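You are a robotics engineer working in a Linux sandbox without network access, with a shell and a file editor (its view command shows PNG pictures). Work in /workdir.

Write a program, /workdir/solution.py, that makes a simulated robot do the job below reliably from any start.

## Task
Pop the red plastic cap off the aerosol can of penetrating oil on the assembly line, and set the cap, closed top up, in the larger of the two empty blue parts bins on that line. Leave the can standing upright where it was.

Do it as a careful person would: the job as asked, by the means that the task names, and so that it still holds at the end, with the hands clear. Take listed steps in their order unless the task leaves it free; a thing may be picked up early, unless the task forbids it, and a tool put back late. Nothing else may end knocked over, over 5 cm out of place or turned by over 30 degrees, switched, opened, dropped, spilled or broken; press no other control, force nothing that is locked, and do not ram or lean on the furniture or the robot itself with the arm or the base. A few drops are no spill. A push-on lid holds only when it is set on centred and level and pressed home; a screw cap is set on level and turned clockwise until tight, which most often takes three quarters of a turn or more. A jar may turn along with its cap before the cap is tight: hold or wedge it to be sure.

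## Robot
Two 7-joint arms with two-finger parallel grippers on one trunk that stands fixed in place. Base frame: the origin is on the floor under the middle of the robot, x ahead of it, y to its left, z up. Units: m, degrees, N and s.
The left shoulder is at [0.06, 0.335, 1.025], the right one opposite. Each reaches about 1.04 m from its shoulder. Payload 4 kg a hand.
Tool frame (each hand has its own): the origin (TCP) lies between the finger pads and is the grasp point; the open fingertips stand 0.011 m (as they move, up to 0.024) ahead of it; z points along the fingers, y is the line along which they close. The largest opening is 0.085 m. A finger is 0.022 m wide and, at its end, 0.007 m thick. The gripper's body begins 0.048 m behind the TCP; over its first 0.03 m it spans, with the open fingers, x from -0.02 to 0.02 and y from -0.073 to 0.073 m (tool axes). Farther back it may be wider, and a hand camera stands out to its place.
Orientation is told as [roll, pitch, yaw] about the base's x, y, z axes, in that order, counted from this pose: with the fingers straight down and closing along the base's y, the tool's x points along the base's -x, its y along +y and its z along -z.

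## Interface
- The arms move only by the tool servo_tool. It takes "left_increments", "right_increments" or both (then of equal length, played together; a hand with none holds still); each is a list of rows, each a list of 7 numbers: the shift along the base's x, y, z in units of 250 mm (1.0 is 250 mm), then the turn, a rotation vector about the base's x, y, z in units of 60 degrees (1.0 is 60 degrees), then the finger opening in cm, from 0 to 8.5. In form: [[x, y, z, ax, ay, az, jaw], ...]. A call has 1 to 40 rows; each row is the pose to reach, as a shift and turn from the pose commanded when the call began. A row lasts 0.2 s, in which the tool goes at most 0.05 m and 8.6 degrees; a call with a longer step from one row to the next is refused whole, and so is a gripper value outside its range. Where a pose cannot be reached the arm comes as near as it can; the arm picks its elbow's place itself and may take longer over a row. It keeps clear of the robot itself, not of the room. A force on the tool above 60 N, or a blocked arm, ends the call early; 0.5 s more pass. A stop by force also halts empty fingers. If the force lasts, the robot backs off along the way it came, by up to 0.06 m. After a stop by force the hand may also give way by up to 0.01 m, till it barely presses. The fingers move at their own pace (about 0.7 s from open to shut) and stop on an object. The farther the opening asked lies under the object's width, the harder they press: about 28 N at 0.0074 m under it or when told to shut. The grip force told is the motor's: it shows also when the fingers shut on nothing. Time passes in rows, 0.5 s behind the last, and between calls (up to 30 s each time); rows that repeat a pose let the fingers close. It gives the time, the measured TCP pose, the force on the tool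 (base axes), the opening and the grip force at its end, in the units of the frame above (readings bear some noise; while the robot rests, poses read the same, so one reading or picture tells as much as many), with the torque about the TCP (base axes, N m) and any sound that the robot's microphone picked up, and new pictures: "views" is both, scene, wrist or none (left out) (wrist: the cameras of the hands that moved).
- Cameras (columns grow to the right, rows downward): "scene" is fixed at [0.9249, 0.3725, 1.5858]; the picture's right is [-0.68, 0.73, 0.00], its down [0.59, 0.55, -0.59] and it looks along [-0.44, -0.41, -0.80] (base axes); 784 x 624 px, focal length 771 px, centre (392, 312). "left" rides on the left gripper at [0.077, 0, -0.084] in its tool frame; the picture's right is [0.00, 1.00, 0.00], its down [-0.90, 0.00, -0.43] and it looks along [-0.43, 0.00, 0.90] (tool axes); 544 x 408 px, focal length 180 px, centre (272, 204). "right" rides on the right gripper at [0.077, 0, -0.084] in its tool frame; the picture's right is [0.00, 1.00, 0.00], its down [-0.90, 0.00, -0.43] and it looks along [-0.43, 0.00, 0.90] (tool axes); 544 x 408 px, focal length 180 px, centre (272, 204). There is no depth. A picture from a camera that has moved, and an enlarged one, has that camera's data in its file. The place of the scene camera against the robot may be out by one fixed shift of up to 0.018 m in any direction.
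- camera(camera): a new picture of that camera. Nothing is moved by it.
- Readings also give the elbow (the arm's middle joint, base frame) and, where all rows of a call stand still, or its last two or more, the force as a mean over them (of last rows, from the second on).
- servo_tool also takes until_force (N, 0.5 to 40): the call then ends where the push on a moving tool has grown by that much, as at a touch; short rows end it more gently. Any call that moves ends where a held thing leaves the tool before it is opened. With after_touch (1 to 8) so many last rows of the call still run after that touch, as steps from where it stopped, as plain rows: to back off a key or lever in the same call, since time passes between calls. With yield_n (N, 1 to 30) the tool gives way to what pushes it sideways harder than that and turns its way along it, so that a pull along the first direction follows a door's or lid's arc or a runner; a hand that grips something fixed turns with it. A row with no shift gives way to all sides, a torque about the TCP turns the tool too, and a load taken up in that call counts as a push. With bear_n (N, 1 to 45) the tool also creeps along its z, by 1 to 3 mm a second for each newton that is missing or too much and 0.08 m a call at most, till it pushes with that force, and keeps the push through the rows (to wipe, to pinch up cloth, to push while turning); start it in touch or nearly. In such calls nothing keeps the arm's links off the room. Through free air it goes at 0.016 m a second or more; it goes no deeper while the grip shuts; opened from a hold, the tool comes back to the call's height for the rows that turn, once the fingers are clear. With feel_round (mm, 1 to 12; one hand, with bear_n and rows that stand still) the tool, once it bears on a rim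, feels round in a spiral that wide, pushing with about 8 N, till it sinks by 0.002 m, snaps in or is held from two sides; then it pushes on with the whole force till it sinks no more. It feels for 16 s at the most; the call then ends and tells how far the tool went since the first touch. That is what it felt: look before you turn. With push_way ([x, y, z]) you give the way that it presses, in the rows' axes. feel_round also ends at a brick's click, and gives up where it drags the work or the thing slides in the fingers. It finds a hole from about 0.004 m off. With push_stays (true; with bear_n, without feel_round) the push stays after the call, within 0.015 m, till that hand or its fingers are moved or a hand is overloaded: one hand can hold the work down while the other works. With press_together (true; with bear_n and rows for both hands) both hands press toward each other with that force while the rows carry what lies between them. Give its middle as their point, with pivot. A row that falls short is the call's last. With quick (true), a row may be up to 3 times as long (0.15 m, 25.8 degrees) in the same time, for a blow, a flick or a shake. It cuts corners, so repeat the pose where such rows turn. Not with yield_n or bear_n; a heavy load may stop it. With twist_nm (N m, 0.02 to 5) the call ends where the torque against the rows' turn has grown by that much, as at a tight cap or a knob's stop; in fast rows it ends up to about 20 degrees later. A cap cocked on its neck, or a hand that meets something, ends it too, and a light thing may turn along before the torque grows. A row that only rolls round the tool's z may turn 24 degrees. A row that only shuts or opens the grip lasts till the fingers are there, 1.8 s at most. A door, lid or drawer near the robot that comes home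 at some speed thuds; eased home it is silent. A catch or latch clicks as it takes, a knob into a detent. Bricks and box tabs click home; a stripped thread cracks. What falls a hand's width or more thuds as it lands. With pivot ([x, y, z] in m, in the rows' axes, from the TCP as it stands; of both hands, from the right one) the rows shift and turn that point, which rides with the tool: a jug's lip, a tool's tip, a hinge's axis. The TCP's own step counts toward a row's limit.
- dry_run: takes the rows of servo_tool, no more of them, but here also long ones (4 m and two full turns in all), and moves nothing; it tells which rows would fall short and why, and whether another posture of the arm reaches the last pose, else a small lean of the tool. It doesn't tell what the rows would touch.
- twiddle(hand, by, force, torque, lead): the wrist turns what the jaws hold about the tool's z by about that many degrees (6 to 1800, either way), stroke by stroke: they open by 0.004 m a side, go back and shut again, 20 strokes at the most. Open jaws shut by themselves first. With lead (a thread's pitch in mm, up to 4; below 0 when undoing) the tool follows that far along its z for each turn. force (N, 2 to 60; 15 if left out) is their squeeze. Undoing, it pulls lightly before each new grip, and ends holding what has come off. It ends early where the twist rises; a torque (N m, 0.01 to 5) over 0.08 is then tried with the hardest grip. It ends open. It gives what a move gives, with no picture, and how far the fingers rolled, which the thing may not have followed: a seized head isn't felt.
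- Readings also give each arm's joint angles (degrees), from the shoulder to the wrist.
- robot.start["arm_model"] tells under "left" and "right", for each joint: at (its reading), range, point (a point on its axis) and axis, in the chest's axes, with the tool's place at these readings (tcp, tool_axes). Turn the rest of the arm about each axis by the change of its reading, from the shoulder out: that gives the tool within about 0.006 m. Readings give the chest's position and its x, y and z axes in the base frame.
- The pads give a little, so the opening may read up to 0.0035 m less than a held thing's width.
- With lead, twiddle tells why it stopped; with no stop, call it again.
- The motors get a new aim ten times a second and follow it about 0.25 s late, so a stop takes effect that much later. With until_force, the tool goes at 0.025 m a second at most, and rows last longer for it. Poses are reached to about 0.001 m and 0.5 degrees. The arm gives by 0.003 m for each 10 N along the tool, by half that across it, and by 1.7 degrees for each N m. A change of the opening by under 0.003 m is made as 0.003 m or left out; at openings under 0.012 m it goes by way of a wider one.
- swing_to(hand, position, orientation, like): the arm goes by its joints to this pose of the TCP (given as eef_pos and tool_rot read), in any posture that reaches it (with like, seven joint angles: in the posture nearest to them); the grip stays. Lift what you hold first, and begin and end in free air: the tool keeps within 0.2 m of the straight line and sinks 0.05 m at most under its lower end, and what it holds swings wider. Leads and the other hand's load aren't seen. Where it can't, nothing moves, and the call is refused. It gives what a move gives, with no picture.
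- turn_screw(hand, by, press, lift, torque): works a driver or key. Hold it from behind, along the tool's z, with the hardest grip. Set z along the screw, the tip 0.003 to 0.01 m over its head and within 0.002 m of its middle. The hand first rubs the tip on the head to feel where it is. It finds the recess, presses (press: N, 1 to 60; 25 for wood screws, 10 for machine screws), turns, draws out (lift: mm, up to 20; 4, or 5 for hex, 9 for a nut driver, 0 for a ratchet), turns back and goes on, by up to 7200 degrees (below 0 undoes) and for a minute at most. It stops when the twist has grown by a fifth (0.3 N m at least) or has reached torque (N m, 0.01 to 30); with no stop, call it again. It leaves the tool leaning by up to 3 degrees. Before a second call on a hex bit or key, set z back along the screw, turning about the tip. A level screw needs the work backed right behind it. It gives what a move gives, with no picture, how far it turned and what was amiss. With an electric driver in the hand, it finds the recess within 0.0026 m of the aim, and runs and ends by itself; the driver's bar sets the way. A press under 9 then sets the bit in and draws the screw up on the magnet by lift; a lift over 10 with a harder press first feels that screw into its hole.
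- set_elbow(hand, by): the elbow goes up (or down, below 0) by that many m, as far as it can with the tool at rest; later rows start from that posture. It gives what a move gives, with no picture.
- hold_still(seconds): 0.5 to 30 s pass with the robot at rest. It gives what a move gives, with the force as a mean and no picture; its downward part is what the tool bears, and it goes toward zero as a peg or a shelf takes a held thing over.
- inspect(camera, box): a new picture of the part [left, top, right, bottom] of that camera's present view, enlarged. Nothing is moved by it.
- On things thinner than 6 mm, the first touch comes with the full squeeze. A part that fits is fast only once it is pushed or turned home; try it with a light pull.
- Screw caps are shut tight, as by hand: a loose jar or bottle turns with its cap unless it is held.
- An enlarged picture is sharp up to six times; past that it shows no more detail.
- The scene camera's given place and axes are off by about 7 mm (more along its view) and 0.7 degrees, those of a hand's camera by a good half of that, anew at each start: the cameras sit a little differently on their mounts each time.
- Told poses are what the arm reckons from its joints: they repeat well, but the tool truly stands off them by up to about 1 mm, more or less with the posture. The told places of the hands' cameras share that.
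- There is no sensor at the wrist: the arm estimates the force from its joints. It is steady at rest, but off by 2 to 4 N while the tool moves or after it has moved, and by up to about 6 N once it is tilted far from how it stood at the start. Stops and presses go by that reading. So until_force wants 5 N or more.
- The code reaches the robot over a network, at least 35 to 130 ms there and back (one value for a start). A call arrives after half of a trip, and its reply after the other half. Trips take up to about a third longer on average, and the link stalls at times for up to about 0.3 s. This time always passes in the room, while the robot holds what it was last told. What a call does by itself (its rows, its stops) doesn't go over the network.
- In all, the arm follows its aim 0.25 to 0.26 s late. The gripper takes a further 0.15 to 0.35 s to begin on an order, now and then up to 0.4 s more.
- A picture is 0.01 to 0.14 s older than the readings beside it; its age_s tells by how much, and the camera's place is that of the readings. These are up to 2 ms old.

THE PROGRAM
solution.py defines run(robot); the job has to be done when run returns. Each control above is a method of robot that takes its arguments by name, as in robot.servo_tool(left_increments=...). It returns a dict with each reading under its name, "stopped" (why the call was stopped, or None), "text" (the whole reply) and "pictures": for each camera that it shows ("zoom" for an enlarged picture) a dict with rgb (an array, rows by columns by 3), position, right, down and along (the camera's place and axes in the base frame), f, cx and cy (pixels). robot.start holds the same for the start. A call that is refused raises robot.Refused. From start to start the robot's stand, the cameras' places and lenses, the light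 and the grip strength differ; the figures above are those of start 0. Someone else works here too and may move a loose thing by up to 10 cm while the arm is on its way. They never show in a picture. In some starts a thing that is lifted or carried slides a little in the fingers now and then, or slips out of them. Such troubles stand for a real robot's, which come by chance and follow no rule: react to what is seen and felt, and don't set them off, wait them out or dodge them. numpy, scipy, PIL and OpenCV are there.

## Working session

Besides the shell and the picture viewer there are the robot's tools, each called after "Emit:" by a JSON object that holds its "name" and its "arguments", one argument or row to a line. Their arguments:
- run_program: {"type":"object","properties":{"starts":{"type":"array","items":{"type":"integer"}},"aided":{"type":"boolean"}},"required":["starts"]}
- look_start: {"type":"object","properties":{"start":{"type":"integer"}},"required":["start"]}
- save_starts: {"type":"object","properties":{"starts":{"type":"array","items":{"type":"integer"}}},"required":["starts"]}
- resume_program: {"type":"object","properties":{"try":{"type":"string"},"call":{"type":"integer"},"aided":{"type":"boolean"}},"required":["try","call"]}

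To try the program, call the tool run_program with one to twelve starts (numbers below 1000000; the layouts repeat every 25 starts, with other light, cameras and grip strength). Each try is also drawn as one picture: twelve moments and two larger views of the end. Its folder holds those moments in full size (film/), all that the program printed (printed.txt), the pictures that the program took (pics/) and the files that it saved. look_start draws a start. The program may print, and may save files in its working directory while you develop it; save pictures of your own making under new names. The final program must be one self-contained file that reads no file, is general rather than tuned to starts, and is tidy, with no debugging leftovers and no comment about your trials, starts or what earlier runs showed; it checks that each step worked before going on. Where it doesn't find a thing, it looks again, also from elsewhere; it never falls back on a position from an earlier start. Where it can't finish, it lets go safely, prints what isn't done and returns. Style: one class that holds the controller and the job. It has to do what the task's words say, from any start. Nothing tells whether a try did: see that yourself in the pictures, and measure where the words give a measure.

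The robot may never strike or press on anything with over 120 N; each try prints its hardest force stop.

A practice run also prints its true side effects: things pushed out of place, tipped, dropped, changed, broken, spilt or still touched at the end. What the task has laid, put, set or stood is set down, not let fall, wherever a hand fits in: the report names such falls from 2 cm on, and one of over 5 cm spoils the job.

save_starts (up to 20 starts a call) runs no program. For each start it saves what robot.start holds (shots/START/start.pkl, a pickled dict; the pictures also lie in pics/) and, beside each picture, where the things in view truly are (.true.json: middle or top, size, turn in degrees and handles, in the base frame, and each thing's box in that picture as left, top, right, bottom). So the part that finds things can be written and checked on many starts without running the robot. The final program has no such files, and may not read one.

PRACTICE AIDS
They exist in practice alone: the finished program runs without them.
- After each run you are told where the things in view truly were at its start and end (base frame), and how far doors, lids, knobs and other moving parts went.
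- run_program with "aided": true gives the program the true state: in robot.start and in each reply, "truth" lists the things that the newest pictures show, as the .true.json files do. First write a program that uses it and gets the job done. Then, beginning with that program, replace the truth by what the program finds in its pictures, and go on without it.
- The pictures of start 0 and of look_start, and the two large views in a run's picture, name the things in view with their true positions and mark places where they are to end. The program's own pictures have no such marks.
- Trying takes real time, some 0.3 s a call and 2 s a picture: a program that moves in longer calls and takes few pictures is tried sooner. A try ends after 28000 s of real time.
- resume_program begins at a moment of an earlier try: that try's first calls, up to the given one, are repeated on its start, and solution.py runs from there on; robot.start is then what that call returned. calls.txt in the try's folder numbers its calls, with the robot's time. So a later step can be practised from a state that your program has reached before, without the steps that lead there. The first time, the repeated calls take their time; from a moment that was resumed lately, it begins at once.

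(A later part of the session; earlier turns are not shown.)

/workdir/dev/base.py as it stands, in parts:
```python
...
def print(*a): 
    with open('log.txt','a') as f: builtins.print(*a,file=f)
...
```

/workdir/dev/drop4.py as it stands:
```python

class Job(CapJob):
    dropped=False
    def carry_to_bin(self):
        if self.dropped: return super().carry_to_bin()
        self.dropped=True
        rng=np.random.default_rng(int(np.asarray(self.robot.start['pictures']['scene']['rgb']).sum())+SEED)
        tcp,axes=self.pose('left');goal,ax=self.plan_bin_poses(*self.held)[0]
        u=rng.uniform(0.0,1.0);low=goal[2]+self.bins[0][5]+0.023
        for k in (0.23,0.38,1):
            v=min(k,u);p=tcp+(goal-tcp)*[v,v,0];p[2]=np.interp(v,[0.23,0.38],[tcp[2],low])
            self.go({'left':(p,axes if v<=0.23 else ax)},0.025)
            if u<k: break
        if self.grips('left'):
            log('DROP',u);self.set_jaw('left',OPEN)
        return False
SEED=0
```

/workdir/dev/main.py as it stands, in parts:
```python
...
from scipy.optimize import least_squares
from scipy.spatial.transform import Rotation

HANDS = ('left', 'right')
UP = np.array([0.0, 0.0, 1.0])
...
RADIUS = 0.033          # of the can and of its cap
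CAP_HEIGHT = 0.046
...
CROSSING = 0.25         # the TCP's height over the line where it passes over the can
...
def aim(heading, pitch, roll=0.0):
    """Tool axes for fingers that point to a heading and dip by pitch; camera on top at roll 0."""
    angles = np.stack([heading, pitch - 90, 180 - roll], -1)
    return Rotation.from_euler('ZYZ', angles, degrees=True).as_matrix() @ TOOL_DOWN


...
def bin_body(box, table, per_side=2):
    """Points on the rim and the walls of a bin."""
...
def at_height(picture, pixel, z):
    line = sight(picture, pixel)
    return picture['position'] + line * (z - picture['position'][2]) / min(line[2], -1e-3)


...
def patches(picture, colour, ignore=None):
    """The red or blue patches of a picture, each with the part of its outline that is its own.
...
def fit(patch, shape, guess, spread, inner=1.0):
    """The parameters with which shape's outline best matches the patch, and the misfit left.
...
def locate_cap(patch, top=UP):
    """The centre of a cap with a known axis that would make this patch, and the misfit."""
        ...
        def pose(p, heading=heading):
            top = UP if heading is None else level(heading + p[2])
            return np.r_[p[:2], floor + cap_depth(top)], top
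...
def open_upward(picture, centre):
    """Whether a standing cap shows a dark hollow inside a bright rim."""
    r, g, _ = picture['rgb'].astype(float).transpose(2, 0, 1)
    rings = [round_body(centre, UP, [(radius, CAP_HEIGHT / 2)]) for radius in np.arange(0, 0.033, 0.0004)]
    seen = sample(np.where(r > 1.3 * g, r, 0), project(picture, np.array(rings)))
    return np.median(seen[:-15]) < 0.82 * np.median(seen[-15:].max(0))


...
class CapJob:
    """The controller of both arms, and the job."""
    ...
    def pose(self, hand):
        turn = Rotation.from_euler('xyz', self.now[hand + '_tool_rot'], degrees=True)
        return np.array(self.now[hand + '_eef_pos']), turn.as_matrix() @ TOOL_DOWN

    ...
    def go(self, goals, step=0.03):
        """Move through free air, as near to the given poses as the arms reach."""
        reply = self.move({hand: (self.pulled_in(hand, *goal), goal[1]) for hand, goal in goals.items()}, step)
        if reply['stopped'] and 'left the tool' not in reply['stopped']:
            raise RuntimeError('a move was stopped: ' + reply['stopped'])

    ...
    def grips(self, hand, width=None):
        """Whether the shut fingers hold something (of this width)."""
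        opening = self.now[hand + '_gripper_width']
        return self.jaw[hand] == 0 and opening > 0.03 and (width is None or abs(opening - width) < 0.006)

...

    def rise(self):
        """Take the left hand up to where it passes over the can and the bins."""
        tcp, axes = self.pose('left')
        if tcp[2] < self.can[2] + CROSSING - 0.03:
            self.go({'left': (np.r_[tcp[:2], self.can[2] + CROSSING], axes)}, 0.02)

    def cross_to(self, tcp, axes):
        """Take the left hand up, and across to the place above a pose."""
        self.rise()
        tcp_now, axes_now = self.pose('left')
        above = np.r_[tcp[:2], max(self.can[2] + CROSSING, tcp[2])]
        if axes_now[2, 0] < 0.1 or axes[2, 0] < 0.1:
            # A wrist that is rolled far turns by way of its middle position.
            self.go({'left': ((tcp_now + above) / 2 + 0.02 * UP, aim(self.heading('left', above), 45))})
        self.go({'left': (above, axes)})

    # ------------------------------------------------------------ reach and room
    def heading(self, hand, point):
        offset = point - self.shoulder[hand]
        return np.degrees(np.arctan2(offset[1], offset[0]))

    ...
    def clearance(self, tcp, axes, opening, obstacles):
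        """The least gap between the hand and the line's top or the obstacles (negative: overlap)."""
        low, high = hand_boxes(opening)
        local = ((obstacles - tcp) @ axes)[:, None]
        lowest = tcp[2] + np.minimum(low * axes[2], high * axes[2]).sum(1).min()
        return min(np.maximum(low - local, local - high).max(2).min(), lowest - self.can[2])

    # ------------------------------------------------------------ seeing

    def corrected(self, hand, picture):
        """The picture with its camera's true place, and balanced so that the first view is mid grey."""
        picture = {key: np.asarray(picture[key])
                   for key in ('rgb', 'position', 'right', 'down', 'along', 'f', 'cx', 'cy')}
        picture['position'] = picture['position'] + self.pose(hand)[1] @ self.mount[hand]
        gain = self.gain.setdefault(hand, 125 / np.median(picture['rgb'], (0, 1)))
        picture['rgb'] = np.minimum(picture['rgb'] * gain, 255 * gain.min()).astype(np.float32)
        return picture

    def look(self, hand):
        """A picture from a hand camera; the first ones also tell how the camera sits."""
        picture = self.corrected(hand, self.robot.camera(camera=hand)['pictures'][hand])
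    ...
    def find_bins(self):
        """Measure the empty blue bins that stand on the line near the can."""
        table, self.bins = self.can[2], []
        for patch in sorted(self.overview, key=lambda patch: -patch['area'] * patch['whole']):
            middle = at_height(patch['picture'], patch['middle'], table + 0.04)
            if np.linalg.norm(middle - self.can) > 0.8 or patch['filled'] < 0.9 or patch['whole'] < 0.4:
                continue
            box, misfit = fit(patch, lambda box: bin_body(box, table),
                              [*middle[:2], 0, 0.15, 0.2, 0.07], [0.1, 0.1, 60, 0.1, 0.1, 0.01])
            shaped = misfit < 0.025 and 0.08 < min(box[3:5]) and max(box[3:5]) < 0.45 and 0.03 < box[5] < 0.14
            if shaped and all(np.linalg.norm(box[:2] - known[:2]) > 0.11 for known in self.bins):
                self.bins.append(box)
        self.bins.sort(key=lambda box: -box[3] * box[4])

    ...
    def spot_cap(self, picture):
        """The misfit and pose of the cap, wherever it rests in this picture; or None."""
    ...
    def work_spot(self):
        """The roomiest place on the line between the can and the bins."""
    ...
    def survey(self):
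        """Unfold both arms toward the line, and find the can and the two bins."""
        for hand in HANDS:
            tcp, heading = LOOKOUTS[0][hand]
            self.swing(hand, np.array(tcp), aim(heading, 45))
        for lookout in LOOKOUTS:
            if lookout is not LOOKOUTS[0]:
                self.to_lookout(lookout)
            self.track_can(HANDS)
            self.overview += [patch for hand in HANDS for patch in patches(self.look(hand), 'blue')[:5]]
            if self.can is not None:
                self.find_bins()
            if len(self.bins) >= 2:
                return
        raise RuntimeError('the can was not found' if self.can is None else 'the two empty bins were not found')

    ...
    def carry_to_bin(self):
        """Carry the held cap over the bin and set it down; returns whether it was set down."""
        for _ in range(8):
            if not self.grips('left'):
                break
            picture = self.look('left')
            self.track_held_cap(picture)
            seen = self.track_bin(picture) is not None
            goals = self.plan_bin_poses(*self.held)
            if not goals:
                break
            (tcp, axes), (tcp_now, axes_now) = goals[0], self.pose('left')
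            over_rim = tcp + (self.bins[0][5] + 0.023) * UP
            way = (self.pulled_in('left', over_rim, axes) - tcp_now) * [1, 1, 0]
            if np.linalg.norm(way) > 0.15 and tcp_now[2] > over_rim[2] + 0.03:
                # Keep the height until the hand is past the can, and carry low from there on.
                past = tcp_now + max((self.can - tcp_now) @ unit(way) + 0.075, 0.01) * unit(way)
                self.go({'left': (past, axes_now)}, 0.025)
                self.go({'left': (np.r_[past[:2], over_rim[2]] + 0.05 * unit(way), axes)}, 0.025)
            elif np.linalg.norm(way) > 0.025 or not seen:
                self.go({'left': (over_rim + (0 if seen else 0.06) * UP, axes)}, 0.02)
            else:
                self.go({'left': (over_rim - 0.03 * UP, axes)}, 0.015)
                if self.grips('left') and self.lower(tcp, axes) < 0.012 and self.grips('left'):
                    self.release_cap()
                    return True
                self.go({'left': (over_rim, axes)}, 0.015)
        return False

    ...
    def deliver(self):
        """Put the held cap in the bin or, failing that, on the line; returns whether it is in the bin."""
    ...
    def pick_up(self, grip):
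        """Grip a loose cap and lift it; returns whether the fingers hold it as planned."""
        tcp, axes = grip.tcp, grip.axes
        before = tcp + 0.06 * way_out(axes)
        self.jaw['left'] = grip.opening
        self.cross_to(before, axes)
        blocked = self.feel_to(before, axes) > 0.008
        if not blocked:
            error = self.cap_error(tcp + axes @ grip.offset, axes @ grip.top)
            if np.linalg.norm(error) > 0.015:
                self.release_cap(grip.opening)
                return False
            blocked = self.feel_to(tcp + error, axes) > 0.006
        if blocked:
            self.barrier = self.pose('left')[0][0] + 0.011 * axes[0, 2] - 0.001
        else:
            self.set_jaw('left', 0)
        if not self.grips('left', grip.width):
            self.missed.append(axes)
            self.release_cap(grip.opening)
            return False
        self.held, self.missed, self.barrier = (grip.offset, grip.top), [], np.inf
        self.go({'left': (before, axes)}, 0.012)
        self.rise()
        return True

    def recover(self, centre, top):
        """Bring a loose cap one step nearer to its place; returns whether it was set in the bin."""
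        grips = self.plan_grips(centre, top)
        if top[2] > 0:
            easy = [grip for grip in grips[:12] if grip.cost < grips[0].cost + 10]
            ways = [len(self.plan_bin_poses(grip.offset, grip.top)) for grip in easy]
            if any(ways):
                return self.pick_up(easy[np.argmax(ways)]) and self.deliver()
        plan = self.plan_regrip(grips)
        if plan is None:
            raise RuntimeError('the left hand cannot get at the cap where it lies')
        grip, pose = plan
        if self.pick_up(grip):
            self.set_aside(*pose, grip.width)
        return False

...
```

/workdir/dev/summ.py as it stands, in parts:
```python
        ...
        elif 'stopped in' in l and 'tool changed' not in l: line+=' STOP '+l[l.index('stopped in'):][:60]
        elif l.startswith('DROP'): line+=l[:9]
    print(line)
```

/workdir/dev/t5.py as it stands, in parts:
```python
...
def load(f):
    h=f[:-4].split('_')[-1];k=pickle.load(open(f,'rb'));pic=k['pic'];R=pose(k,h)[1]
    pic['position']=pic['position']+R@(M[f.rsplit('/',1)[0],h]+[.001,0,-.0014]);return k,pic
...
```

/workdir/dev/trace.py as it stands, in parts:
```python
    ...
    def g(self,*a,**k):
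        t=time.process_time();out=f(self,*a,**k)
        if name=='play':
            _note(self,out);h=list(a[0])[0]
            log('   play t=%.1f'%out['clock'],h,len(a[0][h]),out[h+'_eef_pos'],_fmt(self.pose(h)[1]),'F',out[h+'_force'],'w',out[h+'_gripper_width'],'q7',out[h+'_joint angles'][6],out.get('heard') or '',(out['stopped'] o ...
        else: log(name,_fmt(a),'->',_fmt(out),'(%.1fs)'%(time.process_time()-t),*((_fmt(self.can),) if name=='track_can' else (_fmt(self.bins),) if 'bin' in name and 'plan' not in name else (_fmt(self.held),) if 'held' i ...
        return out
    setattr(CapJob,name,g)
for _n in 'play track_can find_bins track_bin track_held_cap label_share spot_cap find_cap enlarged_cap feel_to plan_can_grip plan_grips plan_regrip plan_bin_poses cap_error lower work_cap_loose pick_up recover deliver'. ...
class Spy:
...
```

```bash
cd /workdir; (python dev/evalbins.py main 1 "[0.93,1,1.07]" > /tmp/a.txt &  python dev/evalbins.py main 1 "[1.1,1,0.9]" > /tmp/b.txt; wait); grep -A3 -E "small|other" /tmp/a.txt; echo WARM; grep -A3 -E "small|other" /tmp/b.txt; cat dev/cover.py | head -30; ls runs/*/*_zoom.pkl | wc -l; python - <<'E'
import pickle
d=pickle.load(open('/workdir/runs/038_start222/018_zoom.pkl','rb'));print(d.keys(),d['T']['lid'])
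E
```

```text
('left', 'small') 57
[[   0.112   -0.154   -2.878    0.123    0.145    0.065    0.005    0.597    0.998 3235.625]
 [   0.129   -0.137   -1.101    0.145    0.16     0.068    0.014    0.643    1.    3473.875]
 [   0.148   -0.121    0.602    0.175    0.169    0.071    0.017    0.85     1.    3771.   ]]
--
('right', 'other') 2
[[  0.245  -0.18  100.576   0.015   0.198   0.069   0.138   0.63    1.    118.875]
 [  0.247  -0.139 104.661   0.069   0.199   0.07    0.259   0.741   1.    170.875]
 [  0.25   -0.099 108.745   0.122   0.2     0.07    0.38    0.852   1.    222.875]]
('right', 'small') 57
[[   0.107   -0.157   -0.912    0.12     0.166    0.063    0.004    0.754    1.    2797.75 ]
 [   0.122   -0.146   -0.035    0.126    0.17     0.065    0.006    0.944    1.    3076.   ]
 [   0.134   -0.14     0.72     0.133    0.177    0.068    0.013    0.995    1.    3482.375]]
WARM
('left', 'other') 1
[[  0.058   0.43   -9.931   0.111   0.257   0.039   0.148   0.941   1.    880.875]
 [  0.058   0.43   -9.931   0.111   0.257   0.039   0.148   0.941   1.    880.875]
 [  0.058   0.43   -9.931   0.111   0.257   0.039   0.148   0.941   1.    880.875]]
('left', 'small') 57
[[   0.114   -0.157   -1.732    0.115    0.155    0.06     0.003    0.765    0.976 2867.625]
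 [   0.122   -0.14    -0.612    0.119    0.162    0.062    0.004    0.824    1.    3065.75 ]
 [   0.14    -0.124    0.34     0.124    0.169    0.064    0.007    0.861    1.    3381.25 ]]
--
('right', 'other') 3
[[   0.058   -0.13   -16.889    0.002   -0.116    0.065    0.012    0.467    1.     520.75 ]
 [   0.065    0.372    0.384    0.152    0.156    0.065    0.013    0.502    1.    1378.5  ]
 [   0.128    0.382    2.095    0.155    0.168    0.069    0.147    0.817    1.    1388.75 ]]
('right', 'small') 57
[[   0.109   -0.157   -0.873   -0.083    0.161    0.005    0.004    0.584    0.994 1844.25 ]
 [   0.123   -0.146    0.103    0.118    0.166    0.063    0.005    0.969    1.    2792.125]
 [   0.208   -0.138    0.788    0.123    0.189    0.065    0.009    1.       1.    3135.625]]
import sys,pickle,time;sys.path.insert(0,'dev')
from main import *
from multiprocessing import Pool
class R: start=pickle.load(open('runs/017_start17/a_survey_left.pkl','rb'))['state']
def job(cx):
    j=CapJob(R);j.can=np.array([cx,0.09,0.78]);j.bins=[np.array([cx+0.06,0.409,0,0.16,0.24,0.075]),np.array([cx+0.125,-0.145,0,0.125,0.17,0.06])];return j
def desc(a): 
    p=np.degrees(np.arcsin(-a[2,2]));h=np.degrees(np.arctan2(a[1,2],a[0,2]));r=np.degrees(np.arctan2(-a[2,1],a[2,0]));return f'h{h:.0f}p{p:.0f}r{r:.0f}'
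def sim(a):
    cx,c,top=a;j=job(cx);tr=[]
    for step in range(5):
        grips=j.plan_grips(c,top)
        if not grips: return 'nogrip' if step==0 else 'stuck',tr
        for g in [g for g in grips if top[2]>0.9 and g.axes[2,0]>0][:12]:
            if g.cost<grips[0].cost+10 and j.plan_bin_poses(g.offset,g.top): return 'ok%d'%step,tr+[desc(g.axes)]
        p=j.plan_regrip(grips)
        if p is None: return 'noplan',tr
        g,(tcp,ax)=p;t=ax@g.top;tilt=np.degrees(np.arccos(t[2].clip(-1,1)));c=tcp+ax@g.offset
        top=UP if tilt<42 else -UP if tilt>115 else unit(t*[1,1,0]);c[2]=0.78+cap_depth(top)
        tr.append(f"{desc(g.axes)}{'E' if g.width<0.05 else ''} w{g.width} c{g.cost:.0f}>{desc(ax)} t{tilt:.0f}")
    return 'loop',tr
def sample_pose(rng,cx,inbin):
    u=rng.random();top=UP if u<0.3 else -UP if u<0.45 else level(rng.uniform(0,360))
    ext=np.array([RADIUS*np.sqrt(1-top[i]**2)+0.023*abs(top[i]) for i in(0,1)])
    while True:
        if inbin:
            m=np.array([0.062,0.102])-ext;return np.r_[[cx+0.06,0.409]+np.clip(rng.uniform(-1.3,1.3,2),-1,1)*m,0.783+cap_depth(top)],top
        c=np.r_[cx+rng.uniform(0.03,0.15),min(rng.uniform(0.12,0.29),0.302-ext[1]),0.78+cap_depth(top)]
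        if np.hypot(c[0]-cx,c[1]-0.09)>0.072: return c,top
if __name__=='__main__':
191
dict_keys(['pic', 'T', 'can', 'bins', 'pose']) {'name': 'lid', 'centre': [0.867, 0.205, 0.803], 'size': [0.066, 0.066, 0.046], 'yaw': 7.0, 'tilt': 0, 'foot_top_z': [0.78, 0.825]}
```

```bash
cd /workdir; cat > dev/evalcap.py <<'E'
import sys,pickle,importlib,glob,os,numpy as np
sys.path.insert(0,'dev')
M=importlib.import_module(sys.argv[1]);bal=sys.argv[2]=='1'
class R: start=pickle.load(open('runs/017_start17/a_survey_left.pkl','rb'))['state']
out=[];seat=[]
for d in sorted(glob.glob('runs/0[2-3]*_start*')):
    if not os.path.exists(d+'/001_left.pkl') or not os.path.exists(d+'/002_right.pkl'): continue
    first={c:pickle.load(open(f'{d}/{n}_{c}.pkl','rb')) for n,c in(('001','left'),('002','right'))}
    if not isinstance(first['left'],dict) or 'pic' not in first['left']: continue
    gain={c:125/np.median(first[c]['pic']['rgb'],(0,1)) for c in first}
    def load(f):
        x=pickle.load(open(f,'rb'));g=gain['right' if 'right' in f else 'left']
        if bal: x['pic']['rgb']=np.minimum(x['pic']['rgb']*g,255*g.min()).astype(np.float32)
        return x
    for f in sorted(glob.glob(d+'/*_zoom.pkl')):
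        x=load(f)
        if 'lid' not in x['T']: continue
        j=M.CapJob(R);j.can=x['can'];j.bins=x['bins'];s=j.spot_cap(x['pic']);t=x['T']['lid']
        if s is None: out.append((f,None,t));continue
        top=-M.UP if s[2][2]>0 and M.open_upward(x['pic'],s[1]) else s[2]
        out.append((f,(s[0],s[1],top),t))
    for n in('003_left','004_right','005_left','006_right','008_left','009_right','010_left','011_left','012_left'):
        f=f'{d}/{n}.pkl'
        if not os.path.exists(f) or int(d[5:8])<30: continue
        x=load(f);t=x['T'].get('penetrating oil can')
        if not t: continue
        c=np.array(t['centre'])+[0,0,0.78+0.153-t['centre'][2]]
        r=[(*M.locate_cap(p),p['whole']) for p in M.patches(x['pic'],'red')[:2]]
        if r:
            b=min(r,key=lambda a:np.linalg.norm(a[0]-c));seat.append((n,*(b[0]-c),b[1],b[2]))
pickle.dump((out,seat),open(f'/tmp/cap_{sys.argv[1]}.pkl','wb'))
E
time (python dev/evalcap.py main_v3 0 & python dev/evalcap.py main 1; wait)
python - <<'E'
import pickle,numpy as np
np.set_printoptions(precision=4,suppress=True,linewidth=170)
A=pickle.load(open('/tmp/cap_main_v3.pkl','rb'));B=pickle.load(open('/tmp/cap_main.pkl','rb'))
for nm,(out,seat) in(('old',A),('new',B)):
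    ok=[];bad=[]
    for f,s,t in out:
        if s is None: bad.append((f[5:],'none'));continue
        tilt=np.degrees(np.arccos(s[2][2]));e=np.linalg.norm((s[1]-t['centre'])[:2])
        if abs(tilt-t['tilt'])>25 or e>0.015: bad.append((f[5:],round(tilt),t['tilt'],round(e,3),round(s[0],4)))
        else: ok.append((e,s[0]))
    print(nm,len(ok),np.percentile(ok,[50,90,100],axis=0).T.ravel());print(bad)
    for n in sorted({s[0] for s in seat}):
        r=np.array([s[1:] for s in seat if s[0]==n]);print(' ',n,len(r),'med',np.median(r,0),'p95',np.percentile(np.abs(r[:,:4]),95,axis=0),'minwhole',r[:,4].min().round(2))
print('flips',[(a[0][5:],a[1][2].round(2),b[1][2].round(2),a[2]['tilt'],a[2]['yaw']) for a,b in zip(A[0],B[0]) if a[1] and b[1] and a[1][2]@b[1][2]<0.98])
E
```

```text
old 158 [0.0016 0.0037 0.0085 0.0026 0.0091 0.0354]
[('020_start2/017_zoom.pkl', 180, 97, np.float64(0.067), np.float64(0.0014)), ('020_start2/019_zoom.pkl', 0, 97, np.float64(0.068), np.float64(0.0016)), ('020_start2/021_zoom.pkl', 'none'), ('020_start2/023_zoom.pkl', 0, 97, np.float64(0.066), np.float64(0.0049)), ('020_start9/021_zoom.pkl', 90, 180, np.float64(0.002), np.float64(0.0119)), ('023_start1/020_zoom.pkl', 180, 180, np.float64(0.073), np.float64(0.0081)), ('025_start11/016_zoom.pkl', 180, 0, np.float64(0.172), np.float64(0.0101)), ('025_start7/017_zoom.pkl', 180, 1, np.float64(0.143), np.float64(0.0104)), ('025_start8/016_zoom.pkl', 180, 1, np.float64(0.088), np.float64(0.0112)), ('035_start17/016_zoom.pkl', 180, 1, np.float64(0.124), np.float64(0.0122)), ('035_start17/018_zoom.pkl', 180, 1, np.float64(0.122), np.float64(0.0108))]
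  003_left 34 med [ 0.0001 -0.0001 -0.0004  0.0056  0.9336] p95 [0.0032 0.0027 0.0045 0.0069] minwhole 0.71
  004_right 34 med [ 0.0013  0.0015 -0.0016  0.0054  0.8206] p95 [0.0046 0.0064 0.0053 0.0086] minwhole 0.63
  005_left 34 med [ 0.0009 -0.0003 -0.0034  0.004   1.    ] p95 [0.003  0.0017 0.006  0.0051] minwhole 1.0
  006_right 34 med [-0.0021 -0.001   0.0006  0.0039  0.7843] p95 [0.0038 0.0038 0.0021 0.0052] minwhole 0.39
  008_left 28 med [ 0.0009 -0.0004 -0.0034  0.0037  1.    ] p95 [0.0033 0.0014 0.0049 0.0047] minwhole 1.0
  009_right 34 med [-0.001  -0.0006  0.0004  0.0034  0.4911] p95 [0.0029 0.0018 0.0016 0.0053] minwhole 0.3
  010_left 34 med [ 0.0004 -0.0001 -0.0023  0.0038  0.9383] p95 [0.0027 0.0013 0.0043 0.0046] minwhole 0.81
  011_left 28 med [-0.0001 -0.0001 -0.0008  0.0028  0.8633] p95 [0.0013 0.001  0.0021 0.0038] minwhole 0.67
  012_left 34 med [-0.0001 -0.0001 -0.0002  0.002   0.7132] p95 [0.0012 0.0011 0.0027 0.0042] minwhole 0.67
new 158 [0.0017 0.0037 0.0085 0.0029 0.0098 0.0355]
[('020_start2/017_zoom.pkl', 'none'), ('020_start2/019_zoom.pkl', 'none'), ('020_start2/021_zoom.pkl', 'none'), ('020_start2/023_zoom.pkl', 0, 97, np.float64(0.066), np.float64(0.0049)), ('020_start9/021_zoom.pkl', 90, 180, np.float64(0.002), np.float64(0.0122)), ('023_start1/020_zoom.pkl', 180, 180, np.float64(0.073), np.float64(0.0087)), ('025_start11/016_zoom.pkl', 180, 0, np.float64(0.172), np.float64(0.0108)), ('025_start7/017_zoom.pkl', 180, 1, np.float64(0.144), np.float64(0.0107)), ('025_start8/016_zoom.pkl', 180, 1, np.float64(0.088), np.float64(0.0139)), ('035_start17/016_zoom.pkl', 180, 1, np.float64(0.124), np.float64(0.0107)), ('035_start17/018_zoom.pkl', 180, 1, np.float64(0.122), np.float64(0.0112))]
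  003_left 34 med [-0.0005  0.     -0.0001  0.0055  1.    ] p95 [0.002  0.0027 0.0041 0.007 ] minwhole 1.0
  004_right 34 med [-0.0007 -0.0004 -0.0005  0.0057  1.    ] p95 [0.0033 0.0026 0.0035 0.0083] minwhole 1.0
  005_left 34 med [ 0.0013 -0.0003 -0.0029  0.004   1.    ] p95 [0.0022 0.0016 0.0055 0.0051] minwhole 1.0
  006_right 34 med [-0.0023 -0.0016  0.0006  0.0041  1.    ] p95 [0.0035 0.0034 0.0021 0.005 ] minwhole 0.96
  008_left 28 med [ 0.0009 -0.0003 -0.0029  0.0037  1.    ] p95 [0.0023 0.0015 0.0046 0.0048] minwhole 1.0
  009_right 34 med [-0.0009 -0.0003  0.0005  0.0048  0.9945] p95 [0.0029 0.0018 0.0017 0.0061] minwhole 0.66
  010_left 34 med [ 0.0003 -0.0002 -0.0018  0.004   1.    ] p95 [0.0018 0.0013 0.0037 0.0053] minwhole 0.95
  011_left 28 med [-0.0001 -0.0001 -0.0003  0.0028  0.8297] p95 [0.0012 0.001  0.0017 0.0038] minwhole 0.68
  012_left 34 med [-0.0001 -0.0001 -0.0002  0.002   0.6934] p95 [0.0013 0.0011 0.0021 0.0052] minwhole 0.66
flips []
real	2m33.684s
user	4m55.478s
sys	0m6.028s
```

```bash
cd /workdir; python - <<'E'
import pickle
from PIL import Image
fs='020_start2/017 020_start9/021 023_start1/020 025_start11/016 025_start7/017 025_start8/016 035_start17/016 035_start17/018'.split()
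M=Image.new('RGB',(300*4,225*2))
for i,f in enumerate(fs): M.paste(Image.fromarray(pickle.load(open(f'runs/{f}_zoom.pkl','rb'))['pic']['rgb']).resize((300,225)),(300*(i%4),225*(i//4)))
M.save('dev/o.png')
E
```

```text
(no output)
```

View /workdir/dev/o.png

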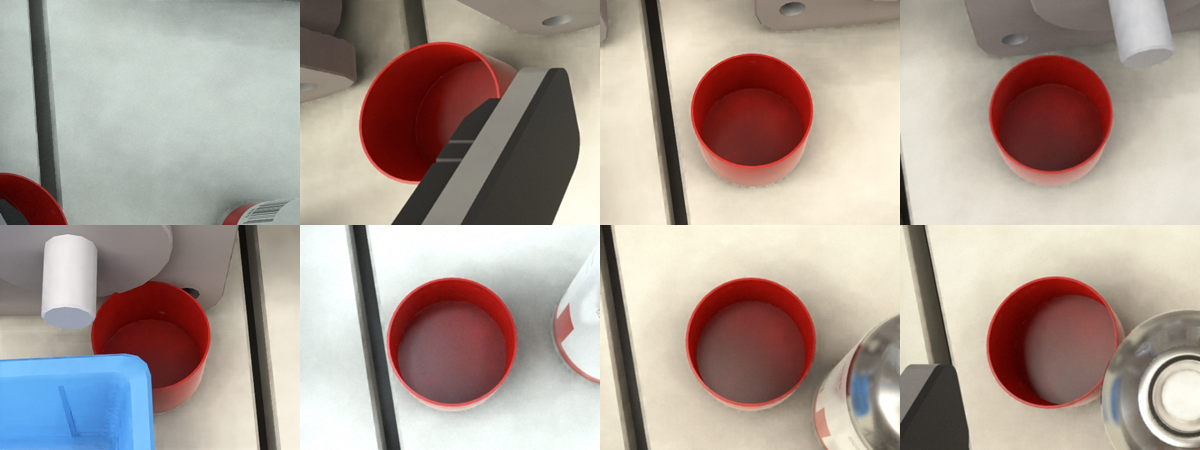

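```bash
cd /workdir; python - <<'E'
s=open('dev/main.py').read()
def rep(a,b):
    global s
    assert s.count(a)==1,(s.count(a),a)
    s=s.replace(a,b)
rep("from scipy.spatial.transform import Rotation\n","from scipy.spatial.transform import Rotation, Slerp\n")
rep('''        table, self.bins = self.can[2], []
        for patch in sorted(self.overview, key=lambda patch: -patch['area'] * patch['whole']):
            middle = at_height(patch['picture'], patch['middle'], table + 0.04)
            if np.linalg.norm(middle - self.can) > 0.8 or patch['filled'] < 0.9 or patch['whole'] < 0.4:
                continue
            box, misfit = fit(patch, lambda box: bin_body(box, table),
                              [*middle[:2], 0, 0.15, 0.2, 0.07], [0.1, 0.1, 60, 0.1, 0.1, 0.01])
            shaped = misfit < 0.025 and 0.08 < min(box[3:5]) and max(box[3:5]) < 0.45 and 0.03 < box[5] < 0.14
            if shaped and all(np.linalg.norm(box[:2] - known[:2]) > 0.11 for known in self.bins):
                self.bins.append(box)
''','''        table, fits, self.bins = self.can[2], [], []
        for patch in self.overview:
            middle = at_height(patch['picture'], patch['middle'], table + 0.04)
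            if np.linalg.norm(middle - self.can) > 0.8 or patch['filled'] < 0.9 or patch['whole'] < 0.5:
                continue
            box, misfit = fit(patch, lambda box: bin_body(box, table),
                              [*middle[:2], 0, 0.15, 0.2, 0.07], [0.1, 0.1, 60, 0.1, 0.1, 0.01])
            if misfit < 0.02 and 0.08 < min(box[3:5]) and max(box[3:5]) < 0.45 and 0.03 < box[5] < 0.14:
                fits.append((misfit / patch['area'] / patch['whole'], box))
        for _, box in sorted(fits, key=lambda item: item[0]):
            if all(np.linalg.norm(box[:2] - known[:2]) > 0.11 for known in self.bins):
                self.bins.append(box)
''')
rep('''    def rise(self):
        """Take the left hand up to where it passes over the can and the bins."""
        tcp, axes = self.pose('left')
        if tcp[2] < self.can[2] + CROSSING - 0.03:
            self.go({'left': (np.r_[tcp[:2], self.can[2] + CROSSING], axes)}, 0.02)

    def cross_to(self, tcp, axes):
        """Take the left hand up, and across to the place above a pose."""
        self.rise()
        tcp_now, axes_now = self.pose('left')
        above = np.r_[tcp[:2], max(self.can[2] + CROSSING, tcp[2])]
        if axes_now[2, 0] < 0.1 or axes[2, 0] < 0.1:
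            # A wrist that is rolled far turns by way of its middle position.
            self.go({'left': ((tcp_now + above) / 2 + 0.02 * UP, aim(self.heading('left', above), 45))})
        self.go({'left': (above, axes)})
''','''    def rise(self, z):
        """Take the left hand straight up to z, unless it is that high."""
        tcp, axes = self.pose('left')
        if tcp[2] < z - 0.005:
            self.go({'left': (np.r_[tcp[:2], z], axes)}, 0.02)

    def cross_to(self, tcp, axes):
        """Take the left hand up, and across to the place above a pose; a held cap is kept low."""
        stops = [self.pose('left'), (tcp, axes)]
        if min(turn[2, 0] for _, turn in stops) < 0.1:
            # A wrist that is rolled far turns by way of its middle position.
            stops.insert(1, ((stops[0][0] + tcp) / 2, aim(self.heading('left', tcp), 45)))
        z = max(self.can[2] + (self.carrying_height(stops) if self.grips('left') else CROSSING), tcp[2])
        self.rise(z)
        for place, turn in stops[1:]:
            self.go({'left': (np.r_[place[:2], z], turn)}, 0.025)
''')
rep('''        return min(np.maximum(low - local, local - high).max(2).min(), lowest - self.can[2])
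''','''        return min(np.maximum(low - local, local - high).max(2).min(), lowest - self.can[2])

    def carrying_height(self, stops):
        """The least height over the line at which the hand and its cap pass freely through these poses."""
        obstacles, shares, way = self.obstacles(), np.linspace(0, 1, 15), []
        for leg in zip(stops, stops[1:]):
            places, turns = zip(*leg)
            way += zip(np.linspace(*places, len(shares)), Slerp([0, 1], Rotation.from_matrix(turns))(shares).as_matrix())
        for height in np.arange(0.09, CROSSING, 0.01):
            way = [(np.r_[tcp[:2], self.can[2] + height], axes) for tcp, axes in way]
            if all(np.linalg.norm(obstacles - tcp - axes @ self.held[0], axis=1).min() > CAP_HEIGHT
                   and self.clearance(tcp, axes, 2 * RADIUS, obstacles) > 0.015 for tcp, axes in way):
                return height
        return CROSSING
''')
rep('''                self.go({'left': (over_rim + (0 if seen else 0.06) * UP, axes)}, 0.02)
''','''                self.cross_to(over_rim + (0 if seen else 0.06) * UP, axes)
''')
rep('''        self.go({'left': (before, axes)}, 0.012)
        self.rise()
        return True
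''','''        self.go({'left': (before, axes)}, 0.012)
        return True
''')
rep('''        if self.can is not None:
            self.rise()
''','''        if self.can is not None:
            self.rise(self.can[2] + CROSSING)
''')
rep('''                return self.pick_up(easy[np.argmax(ways)]) and self.deliver()
''','''                return self.pick_up(easy[np.argmax(ways)]) and self.deliver()
            if np.linalg.norm((centre - self.work_spot())[:2]) < 0.015:
                raise RuntimeError('the left hand cannot reach into the bin')
''')
open('dev/main.py','w').write(s)
E
grep -n "def carry_to_bin" -A30 dev/main.py
```

```text
848:    def carry_to_bin(self):
849-        """Carry the held cap over the bin and set it down; returns whether it was set down."""
850-        for _ in range(8):
851-            if not self.grips('left'):
852-                break
853-            picture = self.look('left')
854-            self.track_held_cap(picture)
855-            seen = self.track_bin(picture) is not None
856-            goals = self.plan_bin_poses(*self.held)
857-            if not goals:
858-                break
859-            (tcp, axes), (tcp_now, axes_now) = goals[0], self.pose('left')
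860-            over_rim = tcp + (self.bins[0][5] + 0.023) * UP
861-            way = (self.pulled_in('left', over_rim, axes) - tcp_now) * [1, 1, 0]
862-            if np.linalg.norm(way) > 0.15 and tcp_now[2] > over_rim[2] + 0.03:
863-                # Keep the height until the hand is past the can, and carry low from there on.
864-                past = tcp_now + max((self.can - tcp_now) @ unit(way) + 0.075, 0.01) * unit(way)
865-                self.go({'left': (past, axes_now)}, 0.025)
866-                self.go({'left': (np.r_[past[:2], over_rim[2]] + 0.05 * unit(way), axes)}, 0.025)
867-            elif np.linalg.norm(way) > 0.025 or not seen:
868-                self.cross_to(over_rim + (0 if seen else 0.06) * UP, axes)
869-            else:
870-                self.go({'left': (over_rim - 0.03 * UP, axes)}, 0.015)
871-                if self.grips('left') and self.lower(tcp, axes) < 0.012 and self.grips('left'):
872-                    self.release_cap()
873-                    return True
874-                self.go({'left': (over_rim, axes)}, 0.015)
875-        return False
876-
877-    def set_aside(self, tcp, axes, width):
878-        """Set the held cap down at the work spot, with the hand in the given pose."""
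```

```bash
cd /workdir; python - <<'E'
s=open('dev/main.py').read()
a='''        obstacles, shares, way = self.obstacles(), np.linspace(0, 1, 15), []
        for leg in zip(stops, stops[1:]):
            places, turns = zip(*leg)
            way += zip(np.linspace(*places, len(shares)), Slerp([0, 1], Rotation.from_matrix(turns))(shares).as_matrix())
'''
b='''        obstacles, way = self.obstacles(), []
        for leg in zip(stops, stops[1:]):
            places, turns = zip(*leg)
            turning = Slerp([0, 14], Rotation.from_matrix(turns))
            way += zip(np.linspace(*places, 15), turning(range(15)).as_matrix())
'''
assert a in s
open('dev/main.py','w').write(s.replace(a,b))
t=open('dev/trace.py').read()
t=t.replace("cap_error lower","cap_error carrying_height lower")
open('dev/trace.py','w').write(t)
t=open('dev/summ.py').read()
t=t.replace("        elif l.startswith('DROP')","        elif l.startswith('carrying_height'): line+=' H'+l.split('-> ')[1].split()[0]\n        elif l.startswith('DROP')")
open('dev/summ.py','w').write(t)
E
awk 'length>120' dev/main.py; cat dev/main.py dev/trace.py dev/drop4.py | sed 's/^SEED=0/SEED=5/' > solution.py; python -c "import ast;ast.parse(open('/workdir/solution.py').read())"
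```

```text
(no output)
```

Emit:
{"name": "run_program", "arguments": {
  "starts": [222,15,20,26,3,6,8,13,17,4],
  "aided": true
}}

```text
start 222: the program ran to its end; ended at 326 s after 148 calls; force stops 0; side effects: none; picture: runs/039_start222/film.png
truly, at the start (base frame, m): penetrating oil can middle [0.89, 0.09, 0.861], turned 0.0 degrees; marking machine head middle [0.465, 0.699, 0.972], slid to 0.0 (shut -0.007, open 0.022)
truly, at the end (base frame, m): penetrating oil can middle [0.891, 0.09, 0.861], turned -1.0 degrees; parts bin middle [0.95, 0.409, 0.817], turned 0.0 degrees; lid middle [0.945, 0.409, 0.806], turned 161.0 degrees; pump body middle [1.168, 0.321, 0.907], turned -93.0 degrees; pump body middle [1.164, 0.571, 0.907], turned -93.0 degrees; assembly line stop button middle [0.615, -0.49, 0.765], slid to 0.0 (shut 0.0, open 0.01)
truly, parts that move: marking machine head slides from -7 (shut) to 22 (open) mm: 0 at the start, 0 to 0 on the way, 0 at the end; assembly line stop button slides from 0 (shut) to 10 (open) mm: 0 at the start, 0 to 0 on the way, 0 at the end
Done: the cap stands closed top up in the larger bin, and the can where it was.

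start 15: the program ran to its end; ended at 116 s after 60 calls; force stops 0; side effects: none; picture: runs/039_start15/film.png
truly, at the start (base frame, m): penetrating oil can middle [0.89, 0.09, 0.861], turned 0.0 degrees
truly, at the end (base frame, m): penetrating oil can middle [0.89, 0.09, 0.861], turned -1.0 degrees; parts bin middle [0.951, 0.409, 0.817], turned 0.0 degrees; lid middle [0.944, 0.41, 0.806], turned -107.0 degrees; pump body middle [1.168, 0.321, 0.907], turned -93.0 degrees; pump body middle [1.164, 0.571, 0.907], turned -93.0 degrees
truly, parts that move: assembly line stop button slides from 0 (shut) to 10 (open) mm: 0 at the start, 0 to 0 on the way, 0 at the end
Done: the cap stands closed top up in the larger bin, and the can where it was.

start 20: the program ran to its end; ended at 103 s after 60 calls; force stops 0; side effects: none; picture: runs/039_start20/film.png
truly, at the start (base frame, m): penetrating oil can middle [0.94, 0.09, 0.861], turned 0.0 degrees
truly, at the end (base frame, m): penetrating oil can middle [0.941, 0.089, 0.861], turned 0.0 degrees; parts bin middle [1.002, 0.409, 0.817], turned 0.0 degrees; lid middle [1.017, 0.41, 0.806], turned 17.0 degrees; pump body middle [1.218, 0.321, 0.907], turned -93.0 degrees; pump body middle [1.214, 0.571, 0.907], turned -93.0 degrees; assembly line stop button middle [0.665, -0.49, 0.765], slid to 0.0 (shut 0.0, open 0.01)
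truly, parts that move: assembly line stop button slides from 0 (shut) to 10 (open) mm: 0 at the start, 0 to 0 on the way, 0 at the end
Done: the cap stands closed top up in the larger bin, and the can where it was.

start 26: the program ran to its end; ended at 111 s after 56 calls; force stops 0; side effects: none; picture: runs/039_start26/film.png
truly, at the start (base frame, m): penetrating oil can middle [0.94, 0.09, 0.861], turned 0.0 degrees
truly, at the end (base frame, m): penetrating oil can middle [0.941, 0.089, 0.861], turned -1.0 degrees; parts bin middle [1.041, 0.412, 0.817], turned 2.0 degrees; lid middle [1.07, 0.338, 0.815], turned 2.0 degrees; pump body middle [1.217, 0.321, 0.907], turned -93.0 degrees; pump body middle [1.214, 0.571, 0.907], turned -93.0 degrees; pump body middle [1.204, 0.071, 0.907], turned -93.0 degrees; assembly line stop button middle [0.665, -0.49, 0.765], slid to 0.0 (shut 0.0, open 0.01)
truly, parts that move: assembly line stop button slides from 0 (shut) to 10 (open) mm: 0 at the start, 0 to 0 on the way, 0 at the end
Not done: the cap is off the can but not set in the bin; the left hand cannot get at the cap where it lies.

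start 3: the program ran to its end; ended at 113 s after 59 calls; force stops 0; side effects: none; picture: runs/039_start3/film.png
truly, at the start (base frame, m): penetrating oil can middle [0.84, 0.09, 0.861], turned 0.0 degrees
truly, at the end (base frame, m): penetrating oil can middle [0.841, 0.09, 0.861], turned -1.0 degrees; parts bin middle [0.9, 0.409, 0.817], turned 0.0 degrees; lid middle [0.906, 0.41, 0.806], turned 66.0 degrees; pump body middle [1.118, 0.321, 0.907], turned -93.0 degrees; pump body middle [1.114, 0.571, 0.907], turned -93.0 degrees; parts bin middle [0.965, -0.145, 0.81], turned 0.0 degrees
truly, parts that move: assembly line stop button slides from 0 (shut) to 10 (open) mm: 0 at the start, 0 to 0 on the way, 0 at the end
Done: the cap stands closed top up in the larger bin, and the can where it was.

start 6: the program ran to its end; ended at 109 s after 60 calls; force stops 0; side effects: none; picture: runs/039_start6/film.png
truly, at the start (base frame, m): penetrating oil can middle [0.84, 0.09, 0.861], turned 0.0 degrees
truly, at the end (base frame, m): penetrating oil can middle [0.839, 0.09, 0.861], turned 0.0 degrees; parts bin middle [0.9, 0.407, 0.817], turned 0.0 degrees; lid middle [0.901, 0.406, 0.806], turned 42.0 degrees; pump body middle [1.118, 0.321, 0.907], turned -93.0 degrees; pump body middle [1.114, 0.571, 0.907], turned -93.0 degrees; parts bin middle [0.965, -0.145, 0.81], turned 0.0 degrees
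truly, parts that move: assembly line stop button slides from 0 (shut) to 10 (open) mm: 0 at the start, 0 to 0 on the way, 0 at the end
Done: the cap stands closed top up in the larger bin, and the can where it was.

start 8: the program ran to its end; ended at 71 s after 41 calls; force stops 0; side effects: none; picture: runs/039_start8/film.png
truly, at the start (base frame, m): penetrating oil can middle [0.89, 0.09, 0.861], turned 0.0 degrees
truly, at the end (base frame, m): 
truly, parts that move: assembly line stop button slides from 0 (shut) to 10 (open) mm: 0 at the start, 0 to 0 on the way, 0 at the end
Not done: the cap is off the can but not set in the bin; the left hand cannot get at the cap where it lies.

start 13: the program ran to its end; ended at 206 s after 99 calls; force stops 0; side effects: none; picture: runs/039_start13/film.png
truly, at the start (base frame, m): penetrating oil can middle [0.89, 0.09, 0.861], turned 0.0 degrees
truly, at the end (base frame, m): penetrating oil can middle [0.89, 0.09, 0.861], turned -1.0 degrees; parts bin middle [0.95, 0.409, 0.817], turned 0.0 degrees; lid middle [0.948, 0.409, 0.806], turned -144.0 degrees; pump body middle [1.168, 0.321, 0.907], turned -93.0 degrees; pump body middle [1.164, 0.571, 0.907], turned -93.0 degrees
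truly, parts that move: assembly line stop button slides from 0 (shut) to 10 (open) mm: 0 at the start, 0 to 0 on the way, 0 at the end
Done: the cap stands closed top up in the larger bin, and the can where it was.

start 17: the program ran to its end; ended at 215 s after 99 calls; force stops 0; side effects: none; picture: runs/039_start17/film.png
truly, at the start (base frame, m): penetrating oil can middle [0.89, 0.09, 0.861], turned 0.0 degrees
truly, at the end (base frame, m): penetrating oil can middle [0.891, 0.089, 0.861], turned -1.0 degrees; parts bin middle [0.95, 0.409, 0.817], turned 0.0 degrees; lid middle [0.94, 0.407, 0.806], turned 16.0 degrees; pump body middle [1.168, 0.321, 0.907], turned -93.0 degrees; pump body middle [1.164, 0.571, 0.907], turned -93.0 degrees; assembly line stop button middle [0.615, -0.49, 0.765], slid to 0.0 (shut 0.0, open 0.01)
truly, parts that move: assembly line stop button slides from 0 (shut) to 10 (open) mm: 0 at the start, 0 to 0 on the way, 0 at the end
Done: the cap stands closed top up in the larger bin, and the can where it was.

start 4: the program ran to its end; ended at 69 s after 40 calls; force stops 0; side effects: none; picture: runs/039_start4/film.png
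truly, at the start (base frame, m): penetrating oil can middle [0.94, 0.09, 0.861], turned 0.0 degrees
truly, at the end (base frame, m): penetrating oil can middle [0.941, 0.089, 0.861], turned -1.0 degrees; parts bin middle [1.0, 0.409, 0.817], turned 0.0 degrees; lid middle [1.018, 0.346, 0.806], turned 14.0 degrees; pump body middle [1.218, 0.321, 0.907], turned -93.0 degrees; pump body middle [1.214, 0.571, 0.907], turned -93.0 degrees; pump body middle [1.204, 0.071, 0.907], turned -93.0 degrees; assembly line stop button middle [0.665, -0.49, 0.765], slid to 0.0 (shut 0.0, open 0.01)
truly, parts that move: assembly line stop button slides from 0 (shut) to 10 (open) mm: 0 at the start, 0 to 0 on the way, 0 at the end
Not done: the cap stands in the bin, but it fell there; the left hand cannot get at the cap where it lies.
```

```bash
cd /workdir; python dev/summ.py runs/039_start* | cut -c1-230
```

```text
== 039_start13 Done: th
DROP 0.38
 found [[1.040,0.152,0.803],[-0.0,-0.0,-1.0]] true [0.913,0.212,0.907],1,18.0 >p55 h31 x-0.29 y-0.50
   grip c8 p15 h-26 x0.97 y-0.00 w0.066 o0.085 d0.017 True  H0.2 low 0.0 [0.866,0.21,0.815],85,-51.0
 found [[0.861,0.211,0.813],[0.028,0.999,0.0]] true [0.862,0.212,0.813],90,178.0 >p20 h-9 x0.94 y-0.00
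   grip c1 p60 h-32 x-0.21 y0.45 w0.066 o0.085 d0.012 True  H0.09 low -0.0054 [0.864,0.204,0.803],1,-166.0
 found [[0.863,0.203,0.803],[0.0,0.0,1.0]] true [0.864,0.203,0.803],0,-166.0
   grip c-3 p55 h-9 x0.57 y-0.05 w0.066 o0.085 d0.012 True  H0.14 low 0.0019 [0.949,0.409,0.807],3,-144.0
 found [[0.948,0.408,0.806],[0.0,0.0,1.0]] true [0.948,0.409,0.806],0,-144.0
== 039_start15 Done: th
DROP 0.48
 found [[0.895,0.231,0.802],[0.0,0.0,1.0]] true [0.895,0.232,0.803],0,-87.0
   grip c-0 p50 h25 x0.64 y-0.00 w0.066 o0.085 d0.012 True  H0.14 low 0.0018 [0.947,0.409,0.809],6,-107.0
 found [[0.944,0.409,0.805],[0.0,0.0,1.0]] true [0.944,0.41,0.806],0,-107.0
== 039_start17 Done: th
DROP 0.58
 found [[0.925,0.184,0.801],[-0.0,-0.0,-1.0]] true [0.924,0.185,0.803],180,-17.0 >p45 h39 x-0.35 y-0.61
   grip c6 p20 h-18 x0.94 y-0.00 w0.065 o0.084 d0.025 True  H0.15 low 0.0006 [0.865,0.204,0.815],85,10.0
 found [[0.879,0.206,0.811],[-0.034,0.999,0.0]] true [0.879,0.206,0.813],90,2.0 >p20 h-9 x0.94 y-0.00
   grip c1 p60 h-33 x-0.25 y0.43 w0.066 o0.085 d0.012 True  H0.09 low 0.0004 [0.866,0.204,0.805],3,2.0
 found [[0.865,0.203,0.801],[0.0,0.0,1.0]] true [0.865,0.204,0.803],0,2.0
   grip c-4 p55 h-9 x0.57 y-0.00 w0.066 o0.085 d0.012 True  H0.14 low -0.003 [0.94,0.407,0.806],1,16.0
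 found [[0.940,0.406,0.804],[0.0,0.0,1.0]] true [0.94,0.407,0.806],0,16.0
== 039_start20 Done: th
DROP 0.91
 found [[1.021,0.380,0.806],[0.0,0.0,1.0]] true [1.023,0.382,0.806],0,15.0
   grip c29 p40 h3 x0.77 y-0.00 w0.065 o0.084 d0.030 True  H0.1 low -0.0008 [1.019,0.41,0.809],5,17.0
 found [[1.014,0.409,0.806],[0.0,0.0,1.0]] true [1.017,0.41,0.806],0,17.0
== 039_start222 Done: th
DROP 0.74
 found [[0.973,0.376,0.815],[-0.097,0.995,0.0]] true [0.974,0.376,0.815],90,-174.0 >p25 h31 x0.91 y-0.00
   grip c1 p55 h3 x0.57 y-0.00 w0.046 o0.065 d0.026 True  H0.17 low 0.0002 [0.868,0.204,0.813],90,30.0
 found [[0.871,0.207,0.812],[-0.502,0.864,0.0]] true [0.871,0.206,0.813],91,26.0 >p25 h-9 x0.91 y-0.00
   grip c-0 p55 h-17 x-0.37 y0.44 w0.066 o0.085 d0.012 True  H0.09 SLIP
 found [[0.931,0.166,0.802],[-0.0,-0.0,-1.0]] true [0.93,0.164,0.803],180,164.0 >p45 h31 x-0.35 y-0.61
   grip c15 p20 h-27 x0.94 y-0.00 w0.065 o0.084 d0.025 True  H0.17 low 0.0012 [0.868,0.206,0.815],85,-180.0
 found [[0.878,0.207,0.812],[0.074,0.997,0.0]] true [0.879,0.206,0.813],90,176.0 >p20 h-9 x0.94 y-0.00
   grip c1 p60 h-33 x-0.21 y0.45 w0.066 o0.085 d0.012 True  H0.09 low -0.0018 [0.865,0.205,0.806],6,165.0
 found [[0.860,0.206,0.802],[0.0,0.0,1.0]] true [0.861,0.205,0.803],0,167.0
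   grip c-4 p55 h-9 x0.57 y-0.00 w0.066 o0.085 d0.012 True  H0.14 SLIP
 found [[0.860,0.204,0.802],[0.0,0.0,1.0]] true [0.861,0.203,0.803],0,152.0
   grip c-3 p55 h-9 x0.57 y0.05 w0.066 o0.085 d0.012 True  H0.14 low -0.0006 [0.946,0.408,0.807],3,161.0
 found [[0.944,0.409,0.805],[0.0,0.0,1.0]] true [0.945,0.409,0.806],0,161.0
== 039_start26 Not done
DROP 0.68
 found [[0.977,0.333,0.816],[-0.000,1.0,0.0]] true [0.976,0.334,0.815],90,0.0 >p15 h-8 x0.97 y-0.00
   grip c25 p55 h-8 x-0.05 y0.57 w0.06 o0.079 d0.032 False
 found [[1.071,0.337,0.816],[-0.041,0.999,0.0]] true [1.07,0.338,0.815],90,2.0
== 039_start3 Done: th
DROP 0.24
 found [[0.876,0.162,0.802],[0.0,0.0,1.0]] true [0.875,0.163,0.803],0,13.0
   grip c10 p60 h-44 x0.50 y-0.04 w0.066 o0.085 d0.017 True  H0.19 low 0.0022 [0.906,0.409,0.807],3,66.0
 found [[0.907,0.409,0.805],[0.0,0.0,1.0]] true [0.906,0.41,0.806],0,66.0
== 039_start4 Not done
DROP 0.80
 found [[1.020,0.345,0.805],[0.0,0.0,1.0]] true [1.018,0.346,0.806],0,14.0
== 039_start6 Done: th
DROP 0.84
 found [[0.887,0.356,0.806],[0.0,0.0,1.0]] true [0.887,0.357,0.806],0,19.0
   grip c23 p60 h-22 x0.50 y0.04 w0.066 o0.085 d0.020 True  H0.1 low 0.0026 [0.901,0.407,0.807],2,42.0
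 found [[0.900,0.405,0.806],[0.0,0.0,1.0]] true [0.901,0.406,0.806],0,42.0
== 039_start8 Not done
DROP 0.44
 found [[0.990,0.089,0.802],[-0.0,-0.0,-1.0]] true [0.916,0.232,0.91],1,19.0
```

```bash
cd /workdir; python dev/summ.py $(for d in runs/02[5-9]_* runs/03*_start*; do [ -f $d/log.txt ] && echo $d; done) 2>/dev/null > /tmp/all.txt; python - <<'E'
import re,collections
L=open('/tmp/all.txt').read().split('\n');st=collections.defaultdict(list);kind=None
for l in L:
    if l.startswith('=='): run=l.split()[1]
    m=re.match(r' found \[\[.*?\],\[(.*?)\]\]',l)
    if m: z=float(m.group(1).split(',')[2]);kind='lying' if z==0 else 'up' if z>0 else 'down'
    m=re.match(r'\s+grip c\S+ p(\d+) .* w([\d.]+) o\S+ d([\d.]+) (\w+)(.*)',l)
    if m: st[kind,m.group(2)].append((m.group(4),'SLIP' in m.group(5),run))
for k,v in sorted(st.items()): print(k,len(v),'gripped',sum(a=='True' for a,_,_ in v),'slips',sum(b for _,b,_ in v),[r for a,_,r in v if a!='True'])
E
```

```text
('down', '0.065') 5 gripped 5 slips 1 []
('down', '0.066') 10 gripped 10 slips 2 []
('lying', '0.046') 1 gripped 1 slips 0 []
('lying', '0.06') 7 gripped 0 slips 0 ['036_start15', '036_start15', '036_start15', '036_start15', '036_start15', '036_start15', '039_start26']
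('lying', '0.065') 2 gripped 2 slips 0 []
('lying', '0.066') 15 gripped 15 slips 3 []
('up', '0.065') 1 gripped 1 slips 0 []
('up', '0.066') 27 gripped 27 slips 2 []
```

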